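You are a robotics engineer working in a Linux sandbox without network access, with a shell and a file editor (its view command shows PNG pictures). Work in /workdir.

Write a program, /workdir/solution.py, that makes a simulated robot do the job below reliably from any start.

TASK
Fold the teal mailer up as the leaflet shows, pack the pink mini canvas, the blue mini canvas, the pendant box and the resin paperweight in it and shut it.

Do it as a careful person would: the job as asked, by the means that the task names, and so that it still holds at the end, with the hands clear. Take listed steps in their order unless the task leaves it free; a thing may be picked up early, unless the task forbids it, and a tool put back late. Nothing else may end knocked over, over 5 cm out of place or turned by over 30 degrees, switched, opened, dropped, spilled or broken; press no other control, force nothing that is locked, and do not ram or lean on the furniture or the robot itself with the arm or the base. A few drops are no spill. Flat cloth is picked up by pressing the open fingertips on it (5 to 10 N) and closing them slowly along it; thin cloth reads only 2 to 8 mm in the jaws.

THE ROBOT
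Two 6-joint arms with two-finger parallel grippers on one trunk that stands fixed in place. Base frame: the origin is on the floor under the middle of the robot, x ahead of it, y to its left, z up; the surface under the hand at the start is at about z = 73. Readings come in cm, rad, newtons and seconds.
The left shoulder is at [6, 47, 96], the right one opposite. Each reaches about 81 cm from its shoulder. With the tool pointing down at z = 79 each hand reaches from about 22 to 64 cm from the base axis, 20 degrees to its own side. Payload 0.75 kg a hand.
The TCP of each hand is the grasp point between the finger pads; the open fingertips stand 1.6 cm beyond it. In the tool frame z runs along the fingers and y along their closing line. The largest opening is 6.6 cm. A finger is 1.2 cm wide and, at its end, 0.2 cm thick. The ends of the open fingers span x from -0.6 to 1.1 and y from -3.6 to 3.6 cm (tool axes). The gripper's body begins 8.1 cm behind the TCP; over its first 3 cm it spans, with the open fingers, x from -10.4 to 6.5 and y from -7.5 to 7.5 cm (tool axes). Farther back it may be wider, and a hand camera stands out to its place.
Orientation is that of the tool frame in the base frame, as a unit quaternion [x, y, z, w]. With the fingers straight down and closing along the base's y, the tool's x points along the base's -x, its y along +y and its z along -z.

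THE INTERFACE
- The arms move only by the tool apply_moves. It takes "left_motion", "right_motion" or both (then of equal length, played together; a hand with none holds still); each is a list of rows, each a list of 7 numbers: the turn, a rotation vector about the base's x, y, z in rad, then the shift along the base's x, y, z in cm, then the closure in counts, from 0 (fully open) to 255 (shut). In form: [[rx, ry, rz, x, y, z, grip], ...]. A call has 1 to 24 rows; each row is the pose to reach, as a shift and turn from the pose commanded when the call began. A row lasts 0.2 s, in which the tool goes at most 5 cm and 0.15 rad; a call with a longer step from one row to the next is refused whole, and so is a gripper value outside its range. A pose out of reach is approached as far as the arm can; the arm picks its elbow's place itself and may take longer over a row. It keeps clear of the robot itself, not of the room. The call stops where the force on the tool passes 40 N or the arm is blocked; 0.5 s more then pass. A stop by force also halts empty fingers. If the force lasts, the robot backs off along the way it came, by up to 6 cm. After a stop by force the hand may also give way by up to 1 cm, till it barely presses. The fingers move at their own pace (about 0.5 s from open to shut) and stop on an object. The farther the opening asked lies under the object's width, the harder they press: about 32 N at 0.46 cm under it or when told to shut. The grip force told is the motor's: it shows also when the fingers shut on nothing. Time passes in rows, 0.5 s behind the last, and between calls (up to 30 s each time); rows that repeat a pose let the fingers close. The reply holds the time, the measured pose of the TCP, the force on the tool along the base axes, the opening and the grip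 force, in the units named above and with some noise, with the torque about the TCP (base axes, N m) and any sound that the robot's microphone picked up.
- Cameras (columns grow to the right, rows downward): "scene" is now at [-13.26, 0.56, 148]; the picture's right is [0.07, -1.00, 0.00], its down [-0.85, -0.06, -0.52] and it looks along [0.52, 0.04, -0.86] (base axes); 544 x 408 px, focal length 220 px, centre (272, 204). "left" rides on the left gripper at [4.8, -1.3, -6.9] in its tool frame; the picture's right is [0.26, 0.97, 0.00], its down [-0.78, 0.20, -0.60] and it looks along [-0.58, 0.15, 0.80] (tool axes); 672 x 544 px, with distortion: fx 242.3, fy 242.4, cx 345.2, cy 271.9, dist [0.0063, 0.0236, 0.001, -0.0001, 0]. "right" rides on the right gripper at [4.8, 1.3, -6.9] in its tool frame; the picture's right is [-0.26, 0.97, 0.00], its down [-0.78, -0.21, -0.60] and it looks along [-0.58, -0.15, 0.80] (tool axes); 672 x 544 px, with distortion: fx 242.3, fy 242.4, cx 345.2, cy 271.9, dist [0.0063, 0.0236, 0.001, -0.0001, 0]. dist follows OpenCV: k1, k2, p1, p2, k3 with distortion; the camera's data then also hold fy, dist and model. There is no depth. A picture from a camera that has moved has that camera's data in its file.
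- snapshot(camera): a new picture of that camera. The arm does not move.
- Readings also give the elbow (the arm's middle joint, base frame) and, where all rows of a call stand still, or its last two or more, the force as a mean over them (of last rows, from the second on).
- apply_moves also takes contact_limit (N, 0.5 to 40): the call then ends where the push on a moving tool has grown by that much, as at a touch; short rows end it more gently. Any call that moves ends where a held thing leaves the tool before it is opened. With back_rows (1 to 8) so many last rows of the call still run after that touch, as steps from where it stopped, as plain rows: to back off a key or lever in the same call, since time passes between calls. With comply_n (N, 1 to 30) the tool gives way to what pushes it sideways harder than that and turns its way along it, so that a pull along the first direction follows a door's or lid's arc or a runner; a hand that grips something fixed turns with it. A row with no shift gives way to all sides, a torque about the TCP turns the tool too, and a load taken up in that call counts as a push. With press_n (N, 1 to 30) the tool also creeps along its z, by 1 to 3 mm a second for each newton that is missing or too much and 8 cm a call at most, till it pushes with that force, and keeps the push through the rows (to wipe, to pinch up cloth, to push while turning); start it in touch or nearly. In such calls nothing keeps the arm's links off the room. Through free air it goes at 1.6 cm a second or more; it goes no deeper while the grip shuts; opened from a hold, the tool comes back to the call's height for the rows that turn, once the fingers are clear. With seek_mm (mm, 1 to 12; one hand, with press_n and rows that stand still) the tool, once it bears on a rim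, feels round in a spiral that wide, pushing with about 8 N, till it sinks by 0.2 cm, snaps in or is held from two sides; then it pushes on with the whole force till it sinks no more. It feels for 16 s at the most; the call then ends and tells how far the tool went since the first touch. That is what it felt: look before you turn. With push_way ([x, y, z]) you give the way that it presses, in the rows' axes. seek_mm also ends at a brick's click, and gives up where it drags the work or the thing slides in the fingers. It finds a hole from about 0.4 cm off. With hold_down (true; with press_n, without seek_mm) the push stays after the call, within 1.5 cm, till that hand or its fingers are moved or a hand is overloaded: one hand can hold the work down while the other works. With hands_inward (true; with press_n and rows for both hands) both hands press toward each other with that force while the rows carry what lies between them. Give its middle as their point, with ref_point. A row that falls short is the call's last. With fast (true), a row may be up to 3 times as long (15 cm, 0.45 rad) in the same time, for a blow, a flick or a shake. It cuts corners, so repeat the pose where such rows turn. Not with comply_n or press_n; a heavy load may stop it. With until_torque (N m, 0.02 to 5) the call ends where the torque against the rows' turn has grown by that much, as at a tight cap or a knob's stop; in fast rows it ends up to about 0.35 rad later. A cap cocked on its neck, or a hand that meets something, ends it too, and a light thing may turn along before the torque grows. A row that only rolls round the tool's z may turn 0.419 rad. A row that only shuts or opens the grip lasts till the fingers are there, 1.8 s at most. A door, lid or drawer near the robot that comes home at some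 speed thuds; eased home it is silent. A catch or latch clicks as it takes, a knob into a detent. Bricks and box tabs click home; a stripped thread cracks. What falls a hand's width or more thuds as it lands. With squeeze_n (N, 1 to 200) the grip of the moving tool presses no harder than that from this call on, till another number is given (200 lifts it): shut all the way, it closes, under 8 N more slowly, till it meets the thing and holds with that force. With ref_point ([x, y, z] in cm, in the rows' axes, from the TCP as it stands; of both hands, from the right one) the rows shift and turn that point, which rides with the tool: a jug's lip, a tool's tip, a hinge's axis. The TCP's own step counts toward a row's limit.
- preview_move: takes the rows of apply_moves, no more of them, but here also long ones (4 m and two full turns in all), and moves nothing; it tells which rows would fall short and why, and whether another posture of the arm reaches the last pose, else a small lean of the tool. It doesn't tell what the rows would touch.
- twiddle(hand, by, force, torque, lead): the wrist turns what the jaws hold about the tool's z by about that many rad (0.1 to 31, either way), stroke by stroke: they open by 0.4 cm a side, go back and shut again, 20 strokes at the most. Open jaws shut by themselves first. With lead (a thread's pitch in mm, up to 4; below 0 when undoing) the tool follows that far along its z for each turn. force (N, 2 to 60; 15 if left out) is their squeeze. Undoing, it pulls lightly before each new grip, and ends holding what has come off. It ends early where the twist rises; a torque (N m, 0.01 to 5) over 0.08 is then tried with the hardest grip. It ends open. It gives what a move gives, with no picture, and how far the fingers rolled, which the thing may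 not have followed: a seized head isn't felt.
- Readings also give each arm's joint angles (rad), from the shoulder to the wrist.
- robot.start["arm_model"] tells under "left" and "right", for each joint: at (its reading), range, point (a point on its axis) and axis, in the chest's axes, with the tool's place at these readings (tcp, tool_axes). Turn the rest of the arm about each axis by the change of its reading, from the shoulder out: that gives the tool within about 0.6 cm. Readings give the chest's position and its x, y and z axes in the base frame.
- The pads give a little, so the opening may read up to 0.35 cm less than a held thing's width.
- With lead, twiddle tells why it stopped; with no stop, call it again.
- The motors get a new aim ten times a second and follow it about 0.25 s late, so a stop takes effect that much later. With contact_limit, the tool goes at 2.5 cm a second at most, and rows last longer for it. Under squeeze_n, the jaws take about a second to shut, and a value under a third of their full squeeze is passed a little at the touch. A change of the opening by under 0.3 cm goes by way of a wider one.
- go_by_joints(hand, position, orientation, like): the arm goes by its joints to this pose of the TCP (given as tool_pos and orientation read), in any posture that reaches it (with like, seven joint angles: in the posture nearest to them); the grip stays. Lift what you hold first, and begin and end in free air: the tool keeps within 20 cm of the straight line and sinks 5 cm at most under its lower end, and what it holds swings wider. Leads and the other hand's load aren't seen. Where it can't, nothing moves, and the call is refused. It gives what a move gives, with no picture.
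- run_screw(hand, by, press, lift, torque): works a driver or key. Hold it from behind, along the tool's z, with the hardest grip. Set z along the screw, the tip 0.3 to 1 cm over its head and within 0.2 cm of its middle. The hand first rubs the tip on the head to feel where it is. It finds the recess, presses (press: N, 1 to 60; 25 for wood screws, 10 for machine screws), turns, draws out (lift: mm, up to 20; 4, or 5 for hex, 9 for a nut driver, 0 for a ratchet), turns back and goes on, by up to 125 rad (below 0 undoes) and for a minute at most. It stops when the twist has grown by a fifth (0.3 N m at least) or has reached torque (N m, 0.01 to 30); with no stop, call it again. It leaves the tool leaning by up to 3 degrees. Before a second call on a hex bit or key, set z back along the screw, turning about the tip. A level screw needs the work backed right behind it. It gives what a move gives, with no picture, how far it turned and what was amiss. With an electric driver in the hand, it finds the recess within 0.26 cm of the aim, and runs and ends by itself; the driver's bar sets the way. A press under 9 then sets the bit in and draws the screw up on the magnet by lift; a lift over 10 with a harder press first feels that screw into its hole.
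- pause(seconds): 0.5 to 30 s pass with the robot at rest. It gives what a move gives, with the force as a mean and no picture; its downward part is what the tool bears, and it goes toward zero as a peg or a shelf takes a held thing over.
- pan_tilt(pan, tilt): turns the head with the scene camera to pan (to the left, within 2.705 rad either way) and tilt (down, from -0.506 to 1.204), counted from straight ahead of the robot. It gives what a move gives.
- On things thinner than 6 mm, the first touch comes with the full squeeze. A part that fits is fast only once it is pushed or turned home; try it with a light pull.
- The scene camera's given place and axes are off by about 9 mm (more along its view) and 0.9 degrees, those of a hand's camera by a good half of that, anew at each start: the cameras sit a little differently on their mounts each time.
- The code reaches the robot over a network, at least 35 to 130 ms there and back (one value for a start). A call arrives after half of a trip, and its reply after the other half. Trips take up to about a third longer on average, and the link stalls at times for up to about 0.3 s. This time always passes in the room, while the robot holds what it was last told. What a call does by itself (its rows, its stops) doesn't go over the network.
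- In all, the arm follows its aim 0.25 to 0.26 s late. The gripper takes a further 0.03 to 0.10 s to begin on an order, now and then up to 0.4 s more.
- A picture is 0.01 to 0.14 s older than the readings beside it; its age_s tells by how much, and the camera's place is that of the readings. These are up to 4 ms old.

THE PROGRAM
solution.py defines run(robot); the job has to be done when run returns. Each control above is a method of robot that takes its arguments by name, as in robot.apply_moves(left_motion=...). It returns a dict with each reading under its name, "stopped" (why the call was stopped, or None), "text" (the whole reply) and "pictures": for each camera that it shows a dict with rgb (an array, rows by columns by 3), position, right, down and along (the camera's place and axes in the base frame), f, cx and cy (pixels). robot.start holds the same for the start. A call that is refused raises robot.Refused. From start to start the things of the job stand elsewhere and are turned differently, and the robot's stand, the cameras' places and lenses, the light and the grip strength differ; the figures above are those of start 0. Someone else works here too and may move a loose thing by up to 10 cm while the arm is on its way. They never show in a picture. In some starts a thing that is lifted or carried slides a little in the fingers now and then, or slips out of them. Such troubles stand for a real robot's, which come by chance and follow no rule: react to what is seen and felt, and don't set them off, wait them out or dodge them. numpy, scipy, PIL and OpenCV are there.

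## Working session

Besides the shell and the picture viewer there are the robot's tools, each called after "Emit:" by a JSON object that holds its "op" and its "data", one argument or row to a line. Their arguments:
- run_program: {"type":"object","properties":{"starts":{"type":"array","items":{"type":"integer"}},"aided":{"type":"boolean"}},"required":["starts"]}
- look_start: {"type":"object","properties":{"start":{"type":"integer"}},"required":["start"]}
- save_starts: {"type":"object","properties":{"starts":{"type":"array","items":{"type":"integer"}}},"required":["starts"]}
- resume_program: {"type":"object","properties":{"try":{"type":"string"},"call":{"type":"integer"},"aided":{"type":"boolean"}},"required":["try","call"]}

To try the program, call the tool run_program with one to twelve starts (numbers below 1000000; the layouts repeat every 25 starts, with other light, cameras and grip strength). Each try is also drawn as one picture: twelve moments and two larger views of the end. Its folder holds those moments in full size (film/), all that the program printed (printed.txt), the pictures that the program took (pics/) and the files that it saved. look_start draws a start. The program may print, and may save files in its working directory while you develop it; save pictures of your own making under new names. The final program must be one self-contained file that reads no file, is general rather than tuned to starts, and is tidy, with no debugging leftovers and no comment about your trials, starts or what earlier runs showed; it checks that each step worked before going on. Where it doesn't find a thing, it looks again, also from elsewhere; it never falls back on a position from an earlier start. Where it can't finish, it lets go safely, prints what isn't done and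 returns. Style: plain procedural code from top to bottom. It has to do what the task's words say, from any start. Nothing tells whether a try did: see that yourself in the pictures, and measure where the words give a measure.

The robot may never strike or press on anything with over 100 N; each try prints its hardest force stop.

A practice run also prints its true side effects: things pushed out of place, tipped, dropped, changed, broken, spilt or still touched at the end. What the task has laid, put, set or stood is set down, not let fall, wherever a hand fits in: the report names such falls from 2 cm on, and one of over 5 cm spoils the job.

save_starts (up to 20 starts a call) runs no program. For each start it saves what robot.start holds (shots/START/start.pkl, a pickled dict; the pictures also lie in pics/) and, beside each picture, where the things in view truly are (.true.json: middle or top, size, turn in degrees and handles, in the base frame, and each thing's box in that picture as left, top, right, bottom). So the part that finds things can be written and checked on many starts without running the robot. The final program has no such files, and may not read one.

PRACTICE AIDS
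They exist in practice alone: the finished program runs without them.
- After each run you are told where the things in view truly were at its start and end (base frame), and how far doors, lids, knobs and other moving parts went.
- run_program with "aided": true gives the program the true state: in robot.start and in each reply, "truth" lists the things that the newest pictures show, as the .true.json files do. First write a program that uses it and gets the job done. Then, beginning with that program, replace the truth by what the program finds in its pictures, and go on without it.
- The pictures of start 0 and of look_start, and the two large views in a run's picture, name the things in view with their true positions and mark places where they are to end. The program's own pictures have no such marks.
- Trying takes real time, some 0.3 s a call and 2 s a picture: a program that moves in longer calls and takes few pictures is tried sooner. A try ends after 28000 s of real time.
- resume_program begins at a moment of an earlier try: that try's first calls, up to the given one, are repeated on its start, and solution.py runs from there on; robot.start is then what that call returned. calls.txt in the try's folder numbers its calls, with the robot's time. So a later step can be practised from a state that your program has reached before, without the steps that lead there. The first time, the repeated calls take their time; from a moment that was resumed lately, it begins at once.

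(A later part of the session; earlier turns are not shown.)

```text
truly, at the start (base frame, cm): teal mailer middle [32.0, 33.8, 73.1], turned -112.0 degrees; pink mini canvas middle [43.3, 4.4, 74.9], turned -90.0 degrees; teal mailer inside top [32.3, 33.7, 73.3], turned -112.0 degrees; blue mini canvas middle [43.3, -3.8, 74.9], turned -97.0 degrees; pendant box middle [54.3, 3.6, 75.0], turned -100.0 degrees; resin paperweight middle [54.2, -4.6, 75.0], turned -94.0 degrees; teal mailer back wall middle [40.1, 30.5, 73.1], turned to -0.0 degrees (shut 90.0, open 0.0); teal mailer left back ear middle [44.5, 41.8, 73.1], turned to 0.0 degrees (shut 90.0, open 0.0); teal mailer left outer wall middle [36.7, 45.7, 73.1], turned to -0.0 degrees (shut 90.0, open 0.0); purple poured coaster middle [46.5, -40.5, 73.4], turned -86.0 degrees; teal mailer front wall middle [23.8, 37.1, 73.1], turned to 0.0 degrees (shut 90.0, open 0.0); teal mailer left wall top middle [38.0, 48.7, 73.1], turned to 0.0 degrees (shut 90.0, open 0.0); teal mailer lid middle [48.1, 27.3, 73.1], turned to -0.0 degrees (shut 90.0, open 0.0); teal mailer left front ear middle [28.5, 48.3, 73.1], turned to -0.0 degrees (shut 90.0, open 0.0); teal mailer left lid wing middle [52.3, 37.3, 73.1], turned to 0.0 degrees (shut 90.0, open 0.0); teal mailer right back ear middle [35.5, 19.4, 73.1], turned to 0.0 degrees (shut 90.0, open 0.0)
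truly, at the end (base frame, cm): teal mailer middle [42.4, 32.6, 73.1], turned -30.0 degrees; teal mailer left wall top middle [34.2, 37.3, 79.0], turned to 80.2 degrees (shut 90.0, open 0.0); purple poured coaster middle [46.5, -40.5, 73.4], turned -86.0 degrees; teal mailer left outer wall middle [33.9, 37.4, 76.1], turned to 89.6 degrees (shut 90.0, open 0.0); teal mailer left inner wall middle [34.5, 37.1, 76.2], turned to 98.9 degrees (shut 90.0, open 0.0); teal mailer left front ear middle [32.5, 34.2, 76.1], turned to 89.5 degrees (shut 90.0, open 0.0); teal mailer back wall middle [45.3, 37.6, 76.1], turned to 91.3 degrees (shut 90.0, open 0.0); teal mailer lid middle [42.4, 32.6, 78.7], turned to 91.0 degrees (shut 90.0, open 0.0)
truly, parts that move: teal mailer back wall turns from 90 (shut) to 0 (open) degrees: -0 at the start, -0.4 to 139.1 on the way, 91.3 at the end; teal mailer left back ear turns from 90 (shut) to 0 (open) degrees: 0 at the start, -1.8 to 131.7 on the way, 89.5 at the end; teal mailer left outer wall turns from 90 (shut) to 0 (open) degrees: -0 at the start, -0.1 to 90.4 on the way, 89.6 at the end; teal mailer front wall turns from 90 (shut) to 0 (open) degrees: 0 at the start, 0 to 143.1 on the way, 86.6 at the end; teal mailer left wall top turns from 90 (shut) to 0 (open) degrees: 0 at the start, -0.1 to 97.9 on the way, 80.2 at the end; teal mailer lid turns from 90 (shut) to 0 (open) degrees: -0 at the start, -13 to 91 on the way, 91 at the end; teal mailer left front ear turns from 90 (shut) to 0 (open) degrees: -0 at the start, -14.3 to 133 on the way, 89.5 at the end; teal mailer left lid wing turns from 90 (shut) to 0 (open) degrees: 0 at the start, -1 to 144.4 on the way, 89 at the end

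start 58: the program ran to its end; ended at 1379 s after 706 calls; force stops 1, the hardest at 40 N; side effects: none; picture: runs/091_start58/film.png
truly, at the start (base frame, cm): teal mailer middle [54.8, 25.1, 73.1], turned 64.0 degrees; pink mini canvas middle [56.1, -27.2, 74.9], turned 101.0 degrees; teal mailer inside top [54.5, 25.3, 73.3], turned 64.0 degrees; blue mini canvas middle [54.6, -19.1, 74.9], turned 94.0 degrees; pendant box middle [45.2, -28.5, 75.0], turned 91.0 degrees; resin paperweight middle [43.7, -20.4, 75.0], turned 97.0 degrees; teal mailer left back ear middle [41.7, 18.1, 73.1], turned to 0.0 degrees (shut 90.0, open 0.0); teal mailer left lid wing middle [34.3, 23.2, 73.1], turned to 0.0 degrees (shut 90.0, open 0.0); order board middle [49.7, -23.9, 73.5], turned 97.0 degrees; teal mailer left wall top middle [47.7, 10.8, 73.1], turned to 0.0 degrees (shut 90.0, open 0.0); teal mailer left outer wall middle [49.2, 13.7, 73.1], turned to -0.0 degrees (shut 90.0, open 0.0); teal mailer left inner wall middle [46.3, 7.9, 73.1], turned to 0.0 degrees (shut 90.0, open 0.0); teal mailer back wall middle [46.9, 29.0, 73.1], turned to -0.0 degrees (shut 90.0, open 0.0); teal mailer lid middle [39.2, 32.9, 73.1], turned to -0.0 degrees (shut 90.0, open 0.0); teal mailer tuck flap middle [31.8, 36.6, 73.1], turned to -0.0 degrees (shut 90.0, open 0.0); teal mailer left front ear middle [57.2, 10.4, 73.1], turned to -0.0 degrees (shut 90.0, open 0.0)
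truly, at the end (base frame, cm): teal mailer middle [44.3, 33.3, 73.1], turned -32.0 degrees; teal mailer left wall top middle [36.2, 38.4, 79.0], turned to 80.5 degrees (shut 90.0, open 0.0); teal mailer left outer wall middle [35.9, 38.5, 76.1], turned to 89.6 degrees (shut 90.0, open 0.0); teal mailer left inner wall middle [36.5, 38.2, 76.2], turned to 98.7 degrees (shut 90.0, open 0.0); teal mailer left front ear middle [34.4, 35.4, 76.1], turned to 89.5 degrees (shut 90.0, open 0.0); teal mailer back wall middle [47.4, 38.3, 76.1], turned to 91.3 degrees (shut 90.0, open 0.0); teal mailer lid middle [44.3, 33.3, 78.7], turned to 91.0 degrees (shut 90.0, open 0.0); order board middle [49.7, -23.9, 73.5], turned 97.0 degrees; purple poured coaster middle [56.5, -55.5, 73.4], turned -86.0 degrees
truly, parts that move: teal mailer left back ear turns from 90 (shut) to 0 (open) degrees: 0 at the start, -1.1 to 138.9 on the way, 89.5 at the end; teal mailer left lid wing turns from 90 (shut) to 0 (open) degrees: 0 at the start, -2.5 to 144.7 on the way, 89 at the end; teal mailer left wall top turns from 90 (shut) to 0 (open) degrees: 0 at the start, -0.1 to 88 on the way, 80.5 at the end; teal mailer left outer wall turns from 90 (shut) to 0 (open) degrees: -0 at the start, -0.8 to 90.4 on the way, 89.6 at the end; teal mailer left inner wall turns from 90 (shut) to 0 (open) degrees: 0 at the start, 0 to 110.2 on the way, 98.7 at the end; teal mailer back wall turns from 90 (shut) to 0 (open) degrees: -0 at the start, -0.6 to 141.2 on the way, 91.3 at the end; teal mailer lid turns from 90 (shut) to 0 (open) degrees: -0 at the start, -10.6 to 91 on the way, 91 at the end; teal mailer tuck flap turns from 90 (shut) to 0 (open) degrees: -0 at the start, -5.3 to 120.4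 on the way, 88.5 at the end

start 59: the program ran to its end; ended at 1262 s after 627 calls; force stops 0; side effects: none; picture: runs/091_start59/film.png
truly, at the start (base frame, cm): teal mailer middle [46.4, 37.0, 73.1], turned 45.0 degrees; pink mini canvas middle [38.6, -11.9, 74.9], turned -43.0 degrees; teal mailer inside top [46.1, 37.3, 73.3], turned 45.0 degrees; blue mini canvas middle [44.6, -17.5, 74.9], turned -50.0 degrees; pendant box middle [46.5, -4.3, 75.0], turned -53.0 degrees; resin paperweight middle [52.5, -9.9, 75.0], turned -47.0 degrees; order board middle [45.7, -10.7, 73.5], turned -47.0 degrees; teal mailer left outer wall middle [37.4, 27.9, 73.1], turned to -0.0 degrees (shut 90.0, open 0.0); teal mailer left wall top middle [35.1, 25.6, 73.1], turned to 0.0 degrees (shut 90.0, open 0.0); teal mailer left front ear middle [44.0, 22.3, 73.1], turned to -0.0 degrees (shut 90.0, open 0.0); teal mailer left inner wall middle [32.9, 23.4, 73.1], turned to 0.0 degrees (shut 90.0, open 0.0); teal mailer left back ear middle [31.7, 34.5, 73.1], turned to 0.0 degrees (shut 90.0, open 0.0); teal mailer front wall middle [52.6, 30.8, 73.1], turned to 0.0 degrees (shut 90.0, open 0.0); teal mailer back wall middle [40.1, 43.2, 73.1], turned to -0.0 degrees (shut 90.0, open 0.0); teal mailer left lid wing middle [26.3, 41.7, 73.1], turned to 0.0 degrees (shut 90.0, open 0.0); teal mailer lid middle [34.0, 49.3, 73.1], turned to -0.0 degrees (shut 90.0, open 0.0)
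truly, at the end (base frame, cm): teal mailer middle [45.1, 34.9, 73.1], turned -31.0 degrees; teal mailer left wall top middle [37.0, 39.8, 79.0], turned to 80.8 degrees (shut 90.0, open 0.0); purple poured coaster middle [46.5, -40.5, 73.4], turned -86.0 degrees; teal mailer left outer wall middle [36.7, 40.0, 76.1], turned to 89.6 degrees (shut 90.0, open 0.0); teal mailer left inner wall middle [37.3, 39.6, 76.2], turned to 98.4 degrees (shut 90.0, open 0.0); teal mailer left front ear middle [35.2, 36.8, 76.1], turned to 89.5 degrees (shut 90.0, open 0.0); teal mailer back wall middle [48.1, 39.9, 76.1], turned to 91.3 degrees (shut 90.0, open 0.0); teal mailer lid middle [45.1, 34.9, 78.7], turned to 91.0 degrees (shut 90.0, open 0.0); teal mailer tuck flap middle [42.2, 30.1, 75.9], turned to 88.5 degrees (shut 90.0, open 0.0); teal mailer front wall middle [42.0, 29.7, 76.0], turned to 86.8 degrees (shut 90.0, open 0.0)
truly, parts that move: teal mailer left outer wall turns from 90 (shut) to 0 (open) degrees: -0 at the start, -0 to 90.4 on the way, 89.6 at the end; teal mailer left wall top turns from 90 (shut) to 0 (open) degrees: 0 at the start, 0 to 98.7 on the way, 80.8 at the end; teal mailer left front ear turns from 90 (shut) to 0 (open) degrees: -0 at the start, -11.4 to 133.4 on the way, 89.5 at the end; teal mailer left inner wall turns from 90 (shut) to 0 (open) degrees: 0 at the start, 0 to 110.1 on the way, 98.4 at the end; teal mailer left back ear turns from 90 (shut) to 0 (open) degrees: 0 at the start, -5.9 to 138.1 on the way, 89.5 at the end; teal mailer front wall turns from 90 (shut) to 0 (open) degrees: 0 at the start, 0 to 141.7 on the way, 86.8 at the end; teal mailer back wall turns from 90 (shut) to 0 (open) degrees: -0 at the start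, -0.4 to 143.5 on the way, 91.3 at the end; teal mailer left lid wing turns from 90 (shut) to 0 (open) degrees: 0 at the start, 0 to 144.6 on the way, 89 at the end

start 60: the program ran to its end; ended at 1292 s after 627 calls; force stops 2, the hardest at 40 N; side effects: none; picture: runs/091_start60/film.png
truly, at the start (base frame, cm): teal mailer middle [32.7, 32.3, 73.1], turned -107.0 degrees; pink mini canvas middle [39.3, -6.4, 74.9], turned -64.0 degrees; teal mailer inside top [33.1, 32.2, 73.3], turned -107.0 degrees; blue mini canvas middle [42.8, -13.8, 74.9], turned -71.0 degrees; pendant box middle [49.5, -2.3, 75.0], turned -74.0 degrees; resin paperweight middle [53.0, -9.7, 75.0], turned -68.0 degrees; order board middle [46.4, -7.9, 73.5], turned -68.0 degrees; teal mailer right inner wall middle [27.2, 13.9, 73.1], turned to 0.0 degrees (shut 90.0, open 0.0); teal mailer right back ear middle [37.6, 18.2, 73.1], turned to 0.0 degrees (shut 90.0, open 0.0); teal mailer right outer wall middle [29.1, 20.1, 73.1], turned to -0.0 degrees (shut 90.0, open 0.0); teal mailer right wall top middle [28.1, 17.0, 73.1], turned to 0.0 degrees (shut 90.0, open 0.0); teal mailer back wall middle [41.2, 29.8, 73.1], turned to -0.0 degrees (shut 90.0, open 0.0); teal mailer right lid wing middle [46.4, 16.9, 73.1], turned to 0.0 degrees (shut 90.0, open 0.0); teal mailer right front ear middle [20.9, 23.2, 73.1], turned to -0.0 degrees (shut 90.0, open 0.0); teal mailer lid middle [49.4, 27.3, 73.1], turned to -0.0 degrees (shut 90.0, open 0.0); teal mailer front wall middle [24.3, 34.8, 73.1], turned to 0.0 degrees (shut 90.0, open 0.0)
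truly, at the end (base frame, cm): teal mailer middle [45.2, 34.5, 73.1], turned -35.0 degrees; purple poured coaster middle [41.5, -40.5, 73.4], turned -86.0 degrees; teal mailer left wall top middle [37.4, 39.9, 79.0], turned to 82.5 degrees (shut 90.0, open 0.0); teal mailer left outer wall middle [37.1, 40.1, 76.1], turned to 89.6 degrees (shut 90.0, open 0.0); teal mailer left inner wall middle [37.7, 39.7, 76.2], turned to 96.8 degrees (shut 90.0, open 0.0); teal mailer left front ear middle [35.4, 37.1, 76.0], turned to 89.5 degrees (shut 90.0, open 0.0); teal mailer lid middle [45.2, 34.5, 79.0], turned to 88.4 degrees (shut 90.0, open 0.0); teal mailer back wall middle [48.5, 39.3, 76.1], turned to 91.3 degrees (shut 90.0, open 0.0); yellow poured coaster middle [57.5, -41.5, 73.4], turned -97.0 degrees; teal mailer tuck flap middle [42.0, 29.8, 76.4], turned to 91.0 degrees (shut 90.0, open 0.0); teal mailer front wall middle [41.8, 29.5, 76.0], turned to 87.5 degrees (shut 90.0, open 0.0)
truly, parts that move: teal mailer right inner wall turns from 90 (shut) to 0 (open) degrees: 0 at the start, 0 to 108 on the way, 93.3 at the end; teal mailer right back ear turns from 90 (shut) to 0 (open) degrees: 0 at the start, -18.6 to 138.7 on the way, 89.5 at the end; teal mailer right outer wall turns from 90 (shut) to 0 (open) degrees: -0 at the start, -0.1 to 90.5 on the way, 89.5 at the end; teal mailer right wall top turns from 90 (shut) to 0 (open) degrees: 0 at the start, 0 to 92.8 on the way, 86 at the end; teal mailer back wall turns from 90 (shut) to 0 (open) degrees: -0 at the start, -0.7 to 143.6 on the way, 91.3 at the end; teal mailer right lid wing turns from 90 (shut) to 0 (open) degrees: 0 at the start, -0.6 to 142.5 on the way, 88.9 at the end; teal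 mailer right front ear turns from 90 (shut) to 0 (open) degrees: -0 at the start, -11.4 to 139.3 on the way, 89.5 at the end; teal mailer lid turns from 90 (shut) to 0 (open) degrees: -0 at the start, -8.8 to 88.4 on the way, 88.4 at the end

start 62: the program ran to its end; ended at 1303 s after 625 calls; force stops 1, the hardest at 40 N; side effects: none; picture: runs/091_start62/film.png
truly, at the start (base frame, cm): teal mailer middle [50.0, 30.6, 73.1], turned 2.0 degrees; pink mini canvas middle [47.3, -5.0, 74.9], turned -96.0 degrees; teal mailer inside top [50.0, 31.0, 73.3], turned 2.0 degrees; blue mini canvas middle [46.3, -13.1, 74.9], turned -103.0 degrees; pendant box middle [58.1, -6.9, 75.0], turned -106.0 degrees; resin paperweight middle [57.2, -15.1, 75.0], turned -100.0 degrees; teal mailer left front ear middle [38.1, 21.6, 73.1], turned to -0.0 degrees (shut 90.0, open 0.0); teal mailer left outer wall middle [37.2, 30.3, 73.1], turned to -0.0 degrees (shut 90.0, open 0.0); teal mailer left wall top middle [34.0, 30.2, 73.1], turned to 0.0 degrees (shut 90.0, open 0.0); teal mailer left inner wall middle [30.8, 30.1, 73.1], turned to 0.0 degrees (shut 90.0, open 0.0); teal mailer front wall middle [50.2, 21.8, 73.1], turned to 0.0 degrees (shut 90.0, open 0.0); order board middle [52.5, -10.0, 73.5], turned -100.0 degrees; teal mailer left back ear middle [37.7, 38.9, 73.1], turned to 0.0 degrees (shut 90.0, open 0.0); teal mailer back wall middle [49.7, 39.4, 73.1], turned to -0.0 degrees (shut 90.0, open 0.0); teal mailer right front ear middle [62.3, 22.3, 73.1], turned to -0.0 degrees (shut 90.0, open 0.0); teal mailer left lid wing middle [38.7, 47.9, 73.1], turned to 0.0 degrees (shut 90.0, open 0.0)
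truly, at the end (base frame, cm): teal mailer middle [44.6, 34.3, 73.1], turned -32.0 degrees; teal mailer left wall top middle [36.6, 39.4, 79.0], turned to 81.2 degrees (shut 90.0, open 0.0); teal mailer left outer wall middle [36.3, 39.6, 76.1], turned to 89.6 degrees (shut 90.0, open 0.0); teal mailer left inner wall middle [36.9, 39.2, 76.2], turned to 98.0 degrees (shut 90.0, open 0.0); purple poured coaster middle [51.5, -45.5, 73.4], turned -86.0 degrees; teal mailer left front ear middle [34.8, 36.6, 76.0], turned to 89.5 degrees (shut 90.0, open 0.0); teal mailer back wall middle [47.7, 39.3, 76.1], turned to 91.3 degrees (shut 90.0, open 0.0); teal mailer lid middle [44.6, 34.4, 78.7], turned to 91.0 degrees (shut 90.0, open 0.0); teal mailer tuck flap middle [41.6, 29.6, 75.9], turned to 88.6 degrees (shut 90.0, open 0.0); teal mailer front wall middle [41.4, 29.3, 76.0], turned to 87.9 degrees (shut 90.0, open 0.0)
truly, parts that move: teal mailer left front ear turns from 90 (shut) to 0 (open) degrees: -0 at the start, -16.2 to 131.7 on the way, 89.5 at the end; teal mailer left outer wall turns from 90 (shut) to 0 (open) degrees: -0 at the start, -0 to 90.4 on the way, 89.6 at the end; teal mailer left wall top turns from 90 (shut) to 0 (open) degrees: 0 at the start, -0.1 to 97.6 on the way, 81.2 at the end; teal mailer left inner wall turns from 90 (shut) to 0 (open) degrees: 0 at the start, 0 to 109.9 on the way, 98 at the end; teal mailer front wall turns from 90 (shut) to 0 (open) degrees: 0 at the start, 0 to 143.6 on the way, 87.9 at the end; teal mailer left back ear turns from 90 (shut) to 0 (open) degrees: 0 at the start, -4.7 to 135.5 on the way, 89.5 at the end; teal mailer back wall turns from 90 (shut) to 0 (open) degrees: -0 at the start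, -0.2 to 142.3 on the way, 91.3 at the end; teal mailer right front ear turns from 90 (shut) to 0 (open) degrees: -0 at the start, -16.2 to 133.6 on the way, 89.5 at the end

start 63: the program ran to its end; ended at 1323 s after 658 calls; force stops 2, the hardest at 40 N; side effects: none; picture: runs/091_start63/film.png
truly, at the start (base frame, cm): teal mailer middle [39.2, 25.2, 73.1], turned -83.0 degrees; pink mini canvas middle [58.2, -30.1, 74.9], turned 59.0 degrees; teal mailer inside top [39.6, 25.2, 73.3], turned -83.0 degrees; blue mini canvas middle [62.5, -23.1, 74.9], turned 52.0 degrees; pendant box middle [49.2, -23.7, 75.0], turned 49.0 degrees; resin paperweight middle [53.6, -16.7, 75.0], turned 55.0 degrees; teal mailer right front ear middle [32.0, 12.2, 73.1], turned to -0.0 degrees (shut 90.0, open 0.0); teal mailer right outer wall middle [40.7, 12.5, 73.1], turned to -0.0 degrees (shut 90.0, open 0.0); teal mailer right wall top middle [41.0, 9.3, 73.1], turned to 0.0 degrees (shut 90.0, open 0.0); teal mailer front wall middle [30.5, 24.2, 73.1], turned to 0.0 degrees (shut 90.0, open 0.0); teal mailer right inner wall middle [41.4, 6.1, 73.1], turned to 0.0 degrees (shut 90.0, open 0.0); teal mailer right back ear middle [49.2, 14.1, 73.1], turned to 0.0 degrees (shut 90.0, open 0.0); teal mailer back wall middle [48.0, 26.2, 73.1], turned to -0.0 degrees (shut 90.0, open 0.0); order board middle [55.6, -23.3, 73.5], turned 55.0 degrees; teal mailer left front ear middle [29.2, 36.2, 73.1], turned to -0.0 degrees (shut 90.0, open 0.0); teal mailer left outer wall middle [37.7, 37.8, 73.1], turned to -0.0 degrees (shut 90.0, open 0.0)
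truly, at the end (base frame, cm): teal mailer middle [44.9, 33.3, 73.1], turned -36.0 degrees; teal mailer left wall top middle [37.3, 39.0, 79.0], turned to 79.9 degrees (shut 90.0, open 0.0); teal mailer left outer wall middle [37.0, 39.2, 76.1], turned to 89.6 degrees (shut 90.0, open 0.0); teal mailer left inner wall middle [37.6, 38.8, 76.2], turned to 99.3 degrees (shut 90.0, open 0.0); teal mailer left front ear middle [35.2, 36.2, 76.1], turned to 89.5 degrees (shut 90.0, open 0.0); purple poured coaster middle [51.5, -55.5, 73.4], turned -86.0 degrees; teal mailer lid middle [44.9, 33.4, 78.8], turned to 89.7 degrees (shut 90.0, open 0.0); teal mailer back wall middle [48.4, 38.0, 76.1], turned to 91.3 degrees (shut 90.0, open 0.0)
truly, parts that move: teal mailer right front ear turns from 90 (shut) to 0 (open) degrees: -0 at the start, -14.6 to 138.4 on the way, 89.5 at the end; teal mailer right outer wall turns from 90 (shut) to 0 (open) degrees: -0 at the start, -0.4 to 90.5 on the way, 89.5 at the end; teal mailer right wall top turns from 90 (shut) to 0 (open) degrees: 0 at the start, -0.2 to 98.1 on the way, 87.1 at the end; teal mailer front wall turns from 90 (shut) to 0 (open) degrees: 0 at the start, 0 to 143.3 on the way, 85.8 at the end; teal mailer right inner wall turns from 90 (shut) to 0 (open) degrees: 0 at the start, -0.1 to 110.7 on the way, 92.2 at the end; teal mailer right back ear turns from 90 (shut) to 0 (open) degrees: 0 at the start, -16.8 to 134.2 on the way, 89.5 at the end; teal mailer back wall turns from 90 (shut) to 0 (open) degrees: -0 at the start, -0.8 to 142.1 on the way, 91.3 at the end; teal mailer left front ear turns from 90 (shut) to 0 (open) degrees: -0 at the start, -14.6 to 122.6 on the way, 89.5 at the end

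start 64: the program ran to its end; ended at 1196 s after 579 calls; force stops 0; side effects: none; picture: runs/091_start64/film.png
truly, at the start (base frame, cm): teal mailer middle [38.6, 31.0, 73.1], turned -27.0 degrees; pink mini canvas middle [28.1, -7.0, 74.9], turned -15.0 degrees; teal mailer inside top [38.8, 31.4, 73.3], turned -27.0 degrees; blue mini canvas middle [36.0, -9.1, 74.9], turned -22.0 degrees; pendant box middle [31.6, 3.4, 75.0], turned -25.0 degrees; resin paperweight middle [39.5, 1.3, 75.0], turned -19.0 degrees; teal mailer back wall middle [42.6, 38.8, 73.1], turned to -0.0 degrees (shut 90.0, open 0.0); teal mailer lid middle [46.6, 46.5, 73.1], turned to -0.0 degrees (shut 90.0, open 0.0); teal mailer right back ear middle [53.3, 33.2, 73.1], turned to 0.0 degrees (shut 90.0, open 0.0); teal mailer right lid wing middle [56.3, 41.7, 73.1], turned to 0.0 degrees (shut 90.0, open 0.0); teal mailer left back ear middle [31.8, 44.2, 73.1], turned to 0.0 degrees (shut 90.0, open 0.0); teal mailer right outer wall middle [50.0, 25.2, 73.1], turned to -0.0 degrees (shut 90.0, open 0.0); teal mailer left lid wing middle [37.0, 51.6, 73.1], turned to 0.0 degrees (shut 90.0, open 0.0); teal mailer tuck flap middle [50.3, 53.9, 73.1], turned to -0.0 degrees (shut 90.0, open 0.0); teal mailer left outer wall middle [27.3, 36.8, 73.1], turned to -0.0 degrees (shut 90.0, open 0.0); teal mailer right wall top middle [52.8, 23.7, 73.1], turned to 0.0 degrees (shut 90.0, open 0.0)
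truly, at the end (base frame, cm): teal mailer middle [43.0, 33.2, 73.1], turned -28.0 degrees; teal mailer left wall top middle [34.6, 37.7, 79.0], turned to 80.4 degrees (shut 90.0, open 0.0); purple poured coaster middle [46.5, -50.5, 73.4], turned -86.0 degrees; teal mailer left outer wall middle [34.3, 37.8, 76.1], turned to 89.6 degrees (shut 90.0, open 0.0); teal mailer left inner wall middle [34.9, 37.5, 76.2], turned to 98.8 degrees (shut 90.0, open 0.0); teal mailer left front ear middle [33.1, 34.7, 76.0], turned to 89.5 degrees (shut 90.0, open 0.0); teal mailer back wall middle [45.8, 38.3, 76.1], turned to 91.3 degrees (shut 90.0, open 0.0); teal mailer lid middle [43.0, 33.2, 78.8], turned to 90.2 degrees (shut 90.0, open 0.0); teal mailer tuck flap middle [40.4, 28.2, 76.1], turned to 89.4 degrees (shut 90.0, open 0.0)
truly, parts that move: teal mailer back wall turns from 90 (shut) to 0 (open) degrees: -0 at the start, -0.1 to 138.7 on the way, 91.3 at the end; teal mailer lid turns from 90 (shut) to 0 (open) degrees: -0 at the start, -11.5 to 91 on the way, 90.2 at the end; teal mailer right back ear turns from 90 (shut) to 0 (open) degrees: 0 at the start, -12.6 to 136.6 on the way, 89.5 at the end; teal mailer right lid wing turns from 90 (shut) to 0 (open) degrees: 0 at the start, -2 to 145.4 on the way, 88.9 at the end; teal mailer left back ear turns from 90 (shut) to 0 (open) degrees: 0 at the start, -4.9 to 128.8 on the way, 89.5 at the end; teal mailer right outer wall turns from 90 (shut) to 0 (open) degrees: -0 at the start, -0.1 to 90.5 on the way, 89.5 at the end; teal mailer left lid wing turns from 90 (shut) to 0 (open) degrees: 0 at the start, -1.9 to 142.1 on the way, 88.9 at the end; teal mailer tuck flap turns from 90 (shut) to 0 (open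) degrees: -0 at the start, -15.4 to 147.8 on the way, 89.4 at the end

start 70: the program ran to its end; ended at 1450 s after 732 calls; force stops 1, the hardest at 40 N; side effects: none; picture: runs/091_start70/film.png
truly, at the start (base frame, cm): teal mailer middle [26.7, 26.3, 73.1], turned -113.0 degrees; pink mini canvas middle [50.8, -12.8, 74.9], turned 160.0 degrees; teal mailer inside top [27.0, 26.1, 73.3], turned -113.0 degrees; blue mini canvas middle [43.1, -9.9, 74.9], turned 153.0 degrees; pendant box middle [46.3, -22.8, 75.0], turned 150.0 degrees; resin paperweight middle [38.6, -20.0, 75.0], turned 156.0 degrees; teal mailer right back ear middle [29.8, 11.7, 73.1], turned to 0.0 degrees (shut 90.0, open 0.0); teal mailer back wall middle [34.7, 22.8, 73.1], turned to -0.0 degrees (shut 90.0, open 0.0); teal mailer right outer wall middle [21.6, 14.6, 73.1], turned to -0.0 degrees (shut 90.0, open 0.0); order board middle [44.7, -16.6, 73.5], turned 156.0 degrees; teal mailer right lid wing middle [38.5, 9.4, 73.1], turned to 0.0 degrees (shut 90.0, open 0.0); teal mailer right wall top middle [20.3, 11.6, 73.1], turned to 0.0 degrees (shut 90.0, open 0.0); teal mailer lid middle [42.7, 19.4, 73.1], turned to -0.0 degrees (shut 90.0, open 0.0); teal mailer right inner wall middle [19.0, 8.7, 73.1], turned to 0.0 degrees (shut 90.0, open 0.0); teal mailer front wall middle [18.6, 29.8, 73.1], turned to 0.0 degrees (shut 90.0, open 0.0); teal mailer left back ear middle [39.4, 34.0, 73.1], turned to 0.0 degrees (shut 90.0, open 0.0)
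truly, at the end (base frame, cm): teal mailer middle [43.3, 36.2, 73.1], turned -29.0 degrees; purple poured coaster middle [41.5, -45.5, 73.4], turned -86.0 degrees; teal mailer left wall top middle [35.0, 40.8, 79.0], turned to 80.6 degrees (shut 90.0, open 0.0); teal mailer left outer wall middle [34.7, 41.0, 76.1], turned to 89.6 degrees (shut 90.0, open 0.0); teal mailer left inner wall middle [35.3, 40.6, 76.2], turned to 98.6 degrees (shut 90.0, open 0.0); teal mailer lid middle [43.3, 36.2, 78.7], turned to 91.0 degrees (shut 90.0, open 0.0); yellow poured coaster middle [57.5, -46.5, 73.4], turned -97.0 degrees; teal mailer tuck flap middle [40.6, 31.3, 75.9], turned to 88.6 degrees (shut 90.0, open 0.0); teal mailer front wall middle [40.4, 31.0, 76.0], turned to 89.0 degrees (shut 90.0, open 0.0); order board middle [44.7, -16.6, 73.5], turned 156.0 degrees; teal mailer right wall top middle [51.6, 31.6, 78.9], turned to 93.6 degrees (shut 90.0, open 0.0)
truly, parts that move: teal mailer right back ear turns from 90 (shut) to 0 (open) degrees: 0 at the start, -13.9 to 135.5 on the way, 89.5 at the end; teal mailer back wall turns from 90 (shut) to 0 (open) degrees: -0 at the start, -0.1 to 138.9 on the way, 91.3 at the end; teal mailer right outer wall turns from 90 (shut) to 0 (open) degrees: -0 at the start, -0 to 90.6 on the way, 89.5 at the end; teal mailer right lid wing turns from 90 (shut) to 0 (open) degrees: 0 at the start, -1.4 to 143.1 on the way, 88.9 at the end; teal mailer right wall top turns from 90 (shut) to 0 (open) degrees: 0 at the start, -0.1 to 94 on the way, 93.6 at the end; teal mailer lid turns from 90 (shut) to 0 (open) degrees: -0 at the start, -13.9 to 91 on the way, 91 at the end; teal mailer right inner wall turns from 90 (shut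) to 0 (open) degrees: 0 at the start, -0.1 to 110.4 on the way, 85.6 at the end; teal mailer front wall turns from 90 (shut) to 0 (open) degrees: 0 at the start, 0 to 143.2 on the way, 89 at the end

start 74: the program ran to its end; ended at 1481 s after 760 calls; force stops 2, the hardest at 40 N; side effects: none; picture: runs/091_start74/film.png
truly, at the start (base frame, cm): teal mailer middle [38.6, 20.1, 73.1], turned -56.0 degrees; pink mini canvas middle [39.9, -24.2, 74.9], turned -38.0 degrees; teal mailer inside top [39.0, 20.3, 73.3], turned -56.0 degrees; blue mini canvas middle [46.3, -29.2, 74.9], turned -45.0 degrees; pendant box middle [47.2, -16.0, 75.0], turned -48.0 degrees; resin paperweight middle [53.6, -21.0, 75.0], turned -42.0 degrees; teal mailer front wall middle [31.4, 15.1, 73.1], turned to 0.0 degrees (shut 90.0, open 0.0); teal mailer right front ear middle [38.3, 5.2, 73.1], turned to -0.0 degrees (shut 90.0, open 0.0); teal mailer right outer wall middle [45.8, 9.5, 73.1], turned to -0.0 degrees (shut 90.0, open 0.0); order board middle [46.8, -22.3, 73.5], turned -42.0 degrees; teal mailer right wall top middle [47.7, 6.9, 73.1], turned to 0.0 degrees (shut 90.0, open 0.0); teal mailer right inner wall middle [49.4, 4.2, 73.1], turned to 0.0 degrees (shut 90.0, open 0.0); teal mailer left front ear middle [24.6, 25.1, 73.1], turned to -0.0 degrees (shut 90.0, open 0.0); teal mailer back wall middle [45.9, 25.0, 73.1], turned to -0.0 degrees (shut 90.0, open 0.0); teal mailer right back ear middle [52.6, 15.0, 73.1], turned to 0.0 degrees (shut 90.0, open 0.0); teal mailer left outer wall middle [31.4, 30.6, 73.1], turned to -0.0 degrees (shut 90.0, open 0.0)
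truly, at the end (base frame, cm): teal mailer middle [42.4, 33.3, 73.1], turned -31.0 degrees; teal mailer left wall top middle [34.2, 38.2, 78.9], turned to 93.8 degrees (shut 90.0, open 0.0); purple poured coaster middle [46.5, -50.5, 73.4], turned -86.0 degrees; teal mailer left outer wall middle [33.9, 38.4, 76.1], turned to 89.5 degrees (shut 90.0, open 0.0); teal mailer left lid wing middle [34.9, 37.8, 76.6], turned to 88.9 degrees (shut 90.0, open 0.0); teal mailer left inner wall middle [34.5, 38.0, 76.1], turned to 85.4 degrees (shut 90.0, open 0.0); teal mailer left front ear middle [32.4, 35.2, 76.1], turned to 89.5 degrees (shut 90.0, open 0.0); teal mailer back wall middle [45.4, 38.3, 76.1], turned to 91.3 degrees (shut 90.0, open 0.0); teal mailer lid middle [42.4, 33.4, 78.8], turned to 90.4 degrees (shut 90.0, open 0.0); order board middle [46.8, -22.3, 73.5], turned -42.0 degrees; teal mailer tuck flap middle [39.5, 28.5, 76.0], turned to 89.1 degrees (shut 90.0, open 0.0)
truly, parts that move: teal mailer front wall turns from 90 (shut) to 0 (open) degrees: 0 at the start, 0 to 143.1 on the way, 86 at the end; teal mailer right front ear turns from 90 (shut) to 0 (open) degrees: -0 at the start, -14.4 to 135.9 on the way, 89.5 at the end; teal mailer right outer wall turns from 90 (shut) to 0 (open) degrees: -0 at the start, -0.3 to 90.5 on the way, 89.5 at the end; teal mailer right wall top turns from 90 (shut) to 0 (open) degrees: 0 at the start, -0.2 to 94.1 on the way, 93.7 at the end; teal mailer right inner wall turns from 90 (shut) to 0 (open) degrees: 0 at the start, -0.1 to 110.8 on the way, 85.6 at the end; teal mailer left front ear turns from 90 (shut) to 0 (open) degrees: -0 at the start, -14.4 to 123.7 on the way, 89.5 at the end; teal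 mailer back wall turns from 90 (shut) to 0 (open) degrees: -0 at the start, -0.6 to 142.4 on the way, 91.3 at the end; teal mailer right back ear turns from 90 (shut) to 0 (open) degrees: 0 at the start, -17.1 to 129.3 on the way, 89.5 at the end
```

```bash
cd /workdir; for s in 51 53 55 57 58 59 60 62 63 64 70 74; do echo "== $s"; grep -E "^## [0-9]|^###" runs/091_start$s/log.txt | awk '/^###/{print; next} {printf "%s:%s ", $3, substr($5,1,1)}' | cut -c1-700; grep STOP runs/091_start$s/log.txt | cut -c1-150; done
```

```text
== 51
fold_front:T fold_back:T fold_ear_bearL:T fold_ear_fearL:T fold_ear_fearR:T crease_sides:T close_side_R:T close_side_L:T fold_wing_R:T fold_wing_L:F fold_wing_L:T pack_pinkcanvas:T pack_bluecanvas:T pack_pendantbox:T pack_paperweight:T fold_tuck:T shut_lid:F ### END 1 left ['shut the lid'] t 1516.0
  STOP 34 stopped in row 1 (left hand): the force on the tool passed its limit at 40 N (the readings are from after the stop); the commanded
  STOP 53 stopped in row 3 (left hand): the held thing left the tool; the commanded pose is now the measured one
  STOP 106 stopped in row 3 (left hand): the force on the tool passed its limit at 52 N (the readings are from after the stop); the commanded
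  STOP 352 stopped in row 4 (left hand): the held thing left the tool; the commanded pose is now the measured one
  STOP 353 stopped in row 2 (left hand): the held thing left the tool; the commanded pose is now the measured one
  STOP 723 stopped in row 1 (left hand): the held thing left the tool; the commanded pose is now the measured one
== 53
fold_front:F fold_front:F ### END 15 left ['fold the front wall up'] t 295.7
  STOP 85 stopped in row 2 (left hand): the force on the tool passed its limit at 49 N (the readings are from after the stop); the commanded
  STOP 105 stopped in row 1 (left hand): the force on the tool passed its limit at 47 N (the readings are from after the stop); the commanded
  STOP 160 stopped in row 24 (left hand): the force on the tool passed its limit at 40 N (the readings are from after the stop); the commande
  STOP 171 stopped in row 20 (left hand): the force on the tool passed its limit at 40 N (the readings are from after the stop); the commande
== 55
fold_front:T fold_back:T fold_ear_bearL:T fold_ear_fearL:T fold_ear_fearR:T crease_sides:T close_side_R:T close_side_L:T fold_wing_R:T fold_wing_L:T pack_pinkcanvas:T pack_bluecanvas:T pack_pendantbox:T pack_paperweight:T fold_tuck:T shut_lid:T ### END 0 left [] t 1249.0
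### FINAL [43.9, 35.9, 73.1] y-29 t0 back=91 fearL=90 front=89 innerL=98 lid=91 outerL=90 topL=81 topR=88 tuck=89
  STOP 79 stopped in row 3 (left hand): the held thing left the tool; the commanded pose is now the measured one
== 57
fold_front:T fold_back:T fold_ear_bearL:T fold_ear_fearL:T fold_ear_fearR:T crease_sides:T close_side_R:T close_side_L:F close_side_L:T fold_wing_R:T fold_wing_L:T pack_pinkcanvas:T pack_bluecanvas:T pack_pendantbox:T pack_paperweight:T fold_tuck:T shut_lid:T ### END 0 left [] t 1272.9
### FINAL [42.4, 32.6, 73.1] y-30 t0 back=91 fearL=90 innerL=99 lid=91 outerL=90 topL=80
  STOP 49 stopped in row 1 (left hand): the force on the tool passed its limit at 40 N (the readings are from after the stop); the commanded
  STOP 89 stopped in row 1 (left hand): the force on the tool passed its limit at 45 N (the readings are from after the stop); the commanded
== 58
fold_front:T fold_back:T fold_ear_bearL:T fold_ear_fearL:T fold_ear_fearR:T crease_sides:T close_side_R:T close_side_L:T fold_wing_R:T fold_wing_L:T pack_pinkcanvas:T pack_bluecanvas:T pack_pendantbox:T pack_paperweight:T fold_tuck:T shut_lid:T ### END 0 left [] t 1371.7
### FINAL [44.3, 33.3, 73.1] y-32 t0 back=91 bearL=90 fearL=90 innerL=99 lid=91 outerL=90 topL=80 wingL=89
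  STOP 41 stopped in row 3 (left hand): the force on the tool passed its limit at 40 N (the readings are from after the stop); the commanded
  STOP 403 stopped in row 4 (left hand): the held thing left the tool; the commanded pose is now the measured one
  STOP 637 stopped in row 15 (left hand): the held thing left the tool; the commanded pose is now the measured one
  STOP 695 stopped in row 8 (left hand): the held thing left the tool; the commanded pose is now the measured one
  STOP 696 stopped in row 2 (left hand): the held thing left the tool; the commanded pose is now the measured one
== 59
fold_front:T fold_back:T fold_ear_bearL:T fold_ear_fearL:T fold_ear_fearR:T crease_sides:T close_side_R:T close_side_L:T fold_wing_R:T fold_wing_L:T pack_pinkcanvas:T pack_bluecanvas:T pack_pendantbox:T pack_paperweight:T fold_tuck:T shut_lid:T ### END 0 left [] t 1254.6
### FINAL [45.1, 34.9, 73.1] y-31 t0 back=91 fearL=90 front=87 innerL=98 lid=91 outerL=90 topL=81 tuck=88
  STOP 299 stopped in row 4 (left hand): the held thing left the tool; the commanded pose is now the measured one
  STOP 300 stopped in row 2 (left hand): the held thing left the tool; the commanded pose is now the measured one
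  STOP 616 stopped in row 23 (left hand): the held thing left the tool; the commanded pose is now the measured one
== 60
fold_front:T fold_back:T fold_ear_bearL:T fold_ear_fearL:T fold_ear_fearR:T crease_sides:T close_side_R:T close_side_L:T fold_wing_R:T fold_wing_L:T pack_pinkcanvas:T pack_bluecanvas:T pack_pendantbox:T pack_paperweight:T fold_tuck:T shut_lid:T ### END 0 left [] t 1284.0
### FINAL [45.2, 34.5, 73.1] y-35 t0 back=91 fearL=90 front=88 innerL=97 lid=88 outerL=90 topL=82 tuck=91
  STOP 41 stopped in row 3 (left hand): the force on the tool passed its limit at 40 N (the readings are from after the stop); the commanded
  STOP 112 stopped in row 1 (left hand): the force on the tool passed its limit at 40 N (the readings are from after the stop); the commanded
  STOP 360 stopped in row 2 (left hand): the held thing left the tool; the commanded pose is now the measured one
== 62
fold_front:T fold_back:T fold_ear_bearL:T fold_ear_fearL:T fold_ear_fearR:T crease_sides:T close_side_R:T close_side_L:T fold_wing_R:T fold_wing_L:T pack_pinkcanvas:T pack_bluecanvas:T pack_pendantbox:T pack_paperweight:T fold_tuck:T shut_lid:T ### END 0 left [] t 1295.7
### FINAL [44.6, 34.3, 73.1] y-32 t0 back=91 fearL=90 front=88 innerL=98 lid=91 outerL=90 topL=81 tuck=89
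  STOP 36 stopped in row 1 (left hand): the force on the tool passed its limit at 40 N (the readings are from after the stop); the commanded
  STOP 109 stopped in row 3 (left hand): the held thing left the tool; the commanded pose is now the measured one
  STOP 448 stopped in row 8 (left hand): the held thing left the tool; the commanded pose is now the measured one
  STOP 614 stopped in row 24 (left hand): the held thing left the tool; the commanded pose is now the measured one
== 63
fold_front:T fold_back:T fold_ear_bearL:T fold_ear_fearL:T fold_ear_fearR:T crease_sides:T close_side_R:T close_side_L:T fold_wing_R:T fold_wing_L:T pack_pinkcanvas:T pack_bluecanvas:T pack_pendantbox:T pack_paperweight:T fold_tuck:T shut_lid:T ### END 0 left [] t 1315.0
### FINAL [44.9, 33.3, 73.1] y-36 t0 back=91 fearL=90 innerL=99 lid=90 outerL=90 topL=80
  STOP 99 stopped in row 1 (left hand): the force on the tool passed its limit at 40 N (the readings are from after the stop); the commanded
  STOP 121 stopped in row 1 (left hand): the force on the tool passed its limit at 40 N (the readings are from after the stop); the commanded
== 64
fold_front:T fold_back:T fold_ear_bearL:T fold_ear_fearL:T fold_ear_fearR:T crease_sides:T close_side_R:F close_side_R:T close_side_L:T fold_wing_R:T fold_wing_L:T pack_pinkcanvas:T pack_bluecanvas:T pack_pendantbox:T pack_paperweight:T fold_tuck:T shut_lid:T ### END 0 left [] t 1188.3
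### FINAL [43.0, 33.2, 73.1] y-28 t0 back=91 fearL=90 innerL=99 lid=90 outerL=90 topL=80 tuck=89 wingL=89
== 70
fold_front:T fold_back:T fold_ear_bearL:T fold_ear_fearL:T fold_ear_fearR:T crease_sides:T close_side_R:T close_side_L:T fold_wing_R:F fold_wing_R:T fold_wing_L:T pack_pinkcanvas:T pack_bluecanvas:T pack_pendantbox:T pack_paperweight:T fold_tuck:T shut_lid:T ### END 0 left [] t 1442.6
### FINAL [43.3, 36.2, 73.1] y-29 t0 back=91 front=89 innerL=99 lid=91 outerL=90 topL=81 topR=94 tuck=89
  STOP 94 stopped in row 1 (left hand): the force on the tool passed its limit at 40 N (the readings are from after the stop); the commanded
  STOP 331 stopped in row 4 (left hand): the held thing left the tool; the commanded pose is now the measured one
  STOP 434 stopped in row 1 (left hand): the held thing left the tool; the commanded pose is now the measured one
  STOP 722 stopped in row 2 (left hand): the held thing left the tool; the commanded pose is now the measured one
== 74
fold_front:T fold_back:T fold_ear_bearL:T fold_ear_fearL:T fold_ear_fearR:T crease_sides:T close_side_R:T close_side_L:T fold_wing_R:T fold_wing_L:T pack_pinkcanvas:T pack_bluecanvas:T pack_pendantbox:T pack_paperweight:T fold_tuck:T shut_lid:F shut_lid:T ### END 0 left [] t 1471.1
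### FINAL [42.4, 33.3, 73.1] y-31 t0 back=91 fearL=90 innerL=85 lid=90 outerL=90 topL=94 tuck=89 wingL=89
  STOP 47 stopped in row 1 (left hand): the force on the tool passed its limit at 40 N (the readings are from after the stop); the commanded
  STOP 64 stopped in row 2 (left hand): the force on the tool passed its limit at 40 N (the readings are from after the stop); the commanded
  STOP 404 stopped in row 2 (left hand): the held thing left the tool; the commanded pose is now the measured one
  STOP 750 stopped in row 4 (left hand): the held thing left the tool; the commanded pose is now the measured one
```

```bash
cd /workdir; sed -n '/CHECKPOINT fold_back0/,$p' runs/091_start53/log.txt | cut -c1-210
```

```text
(no output)
```

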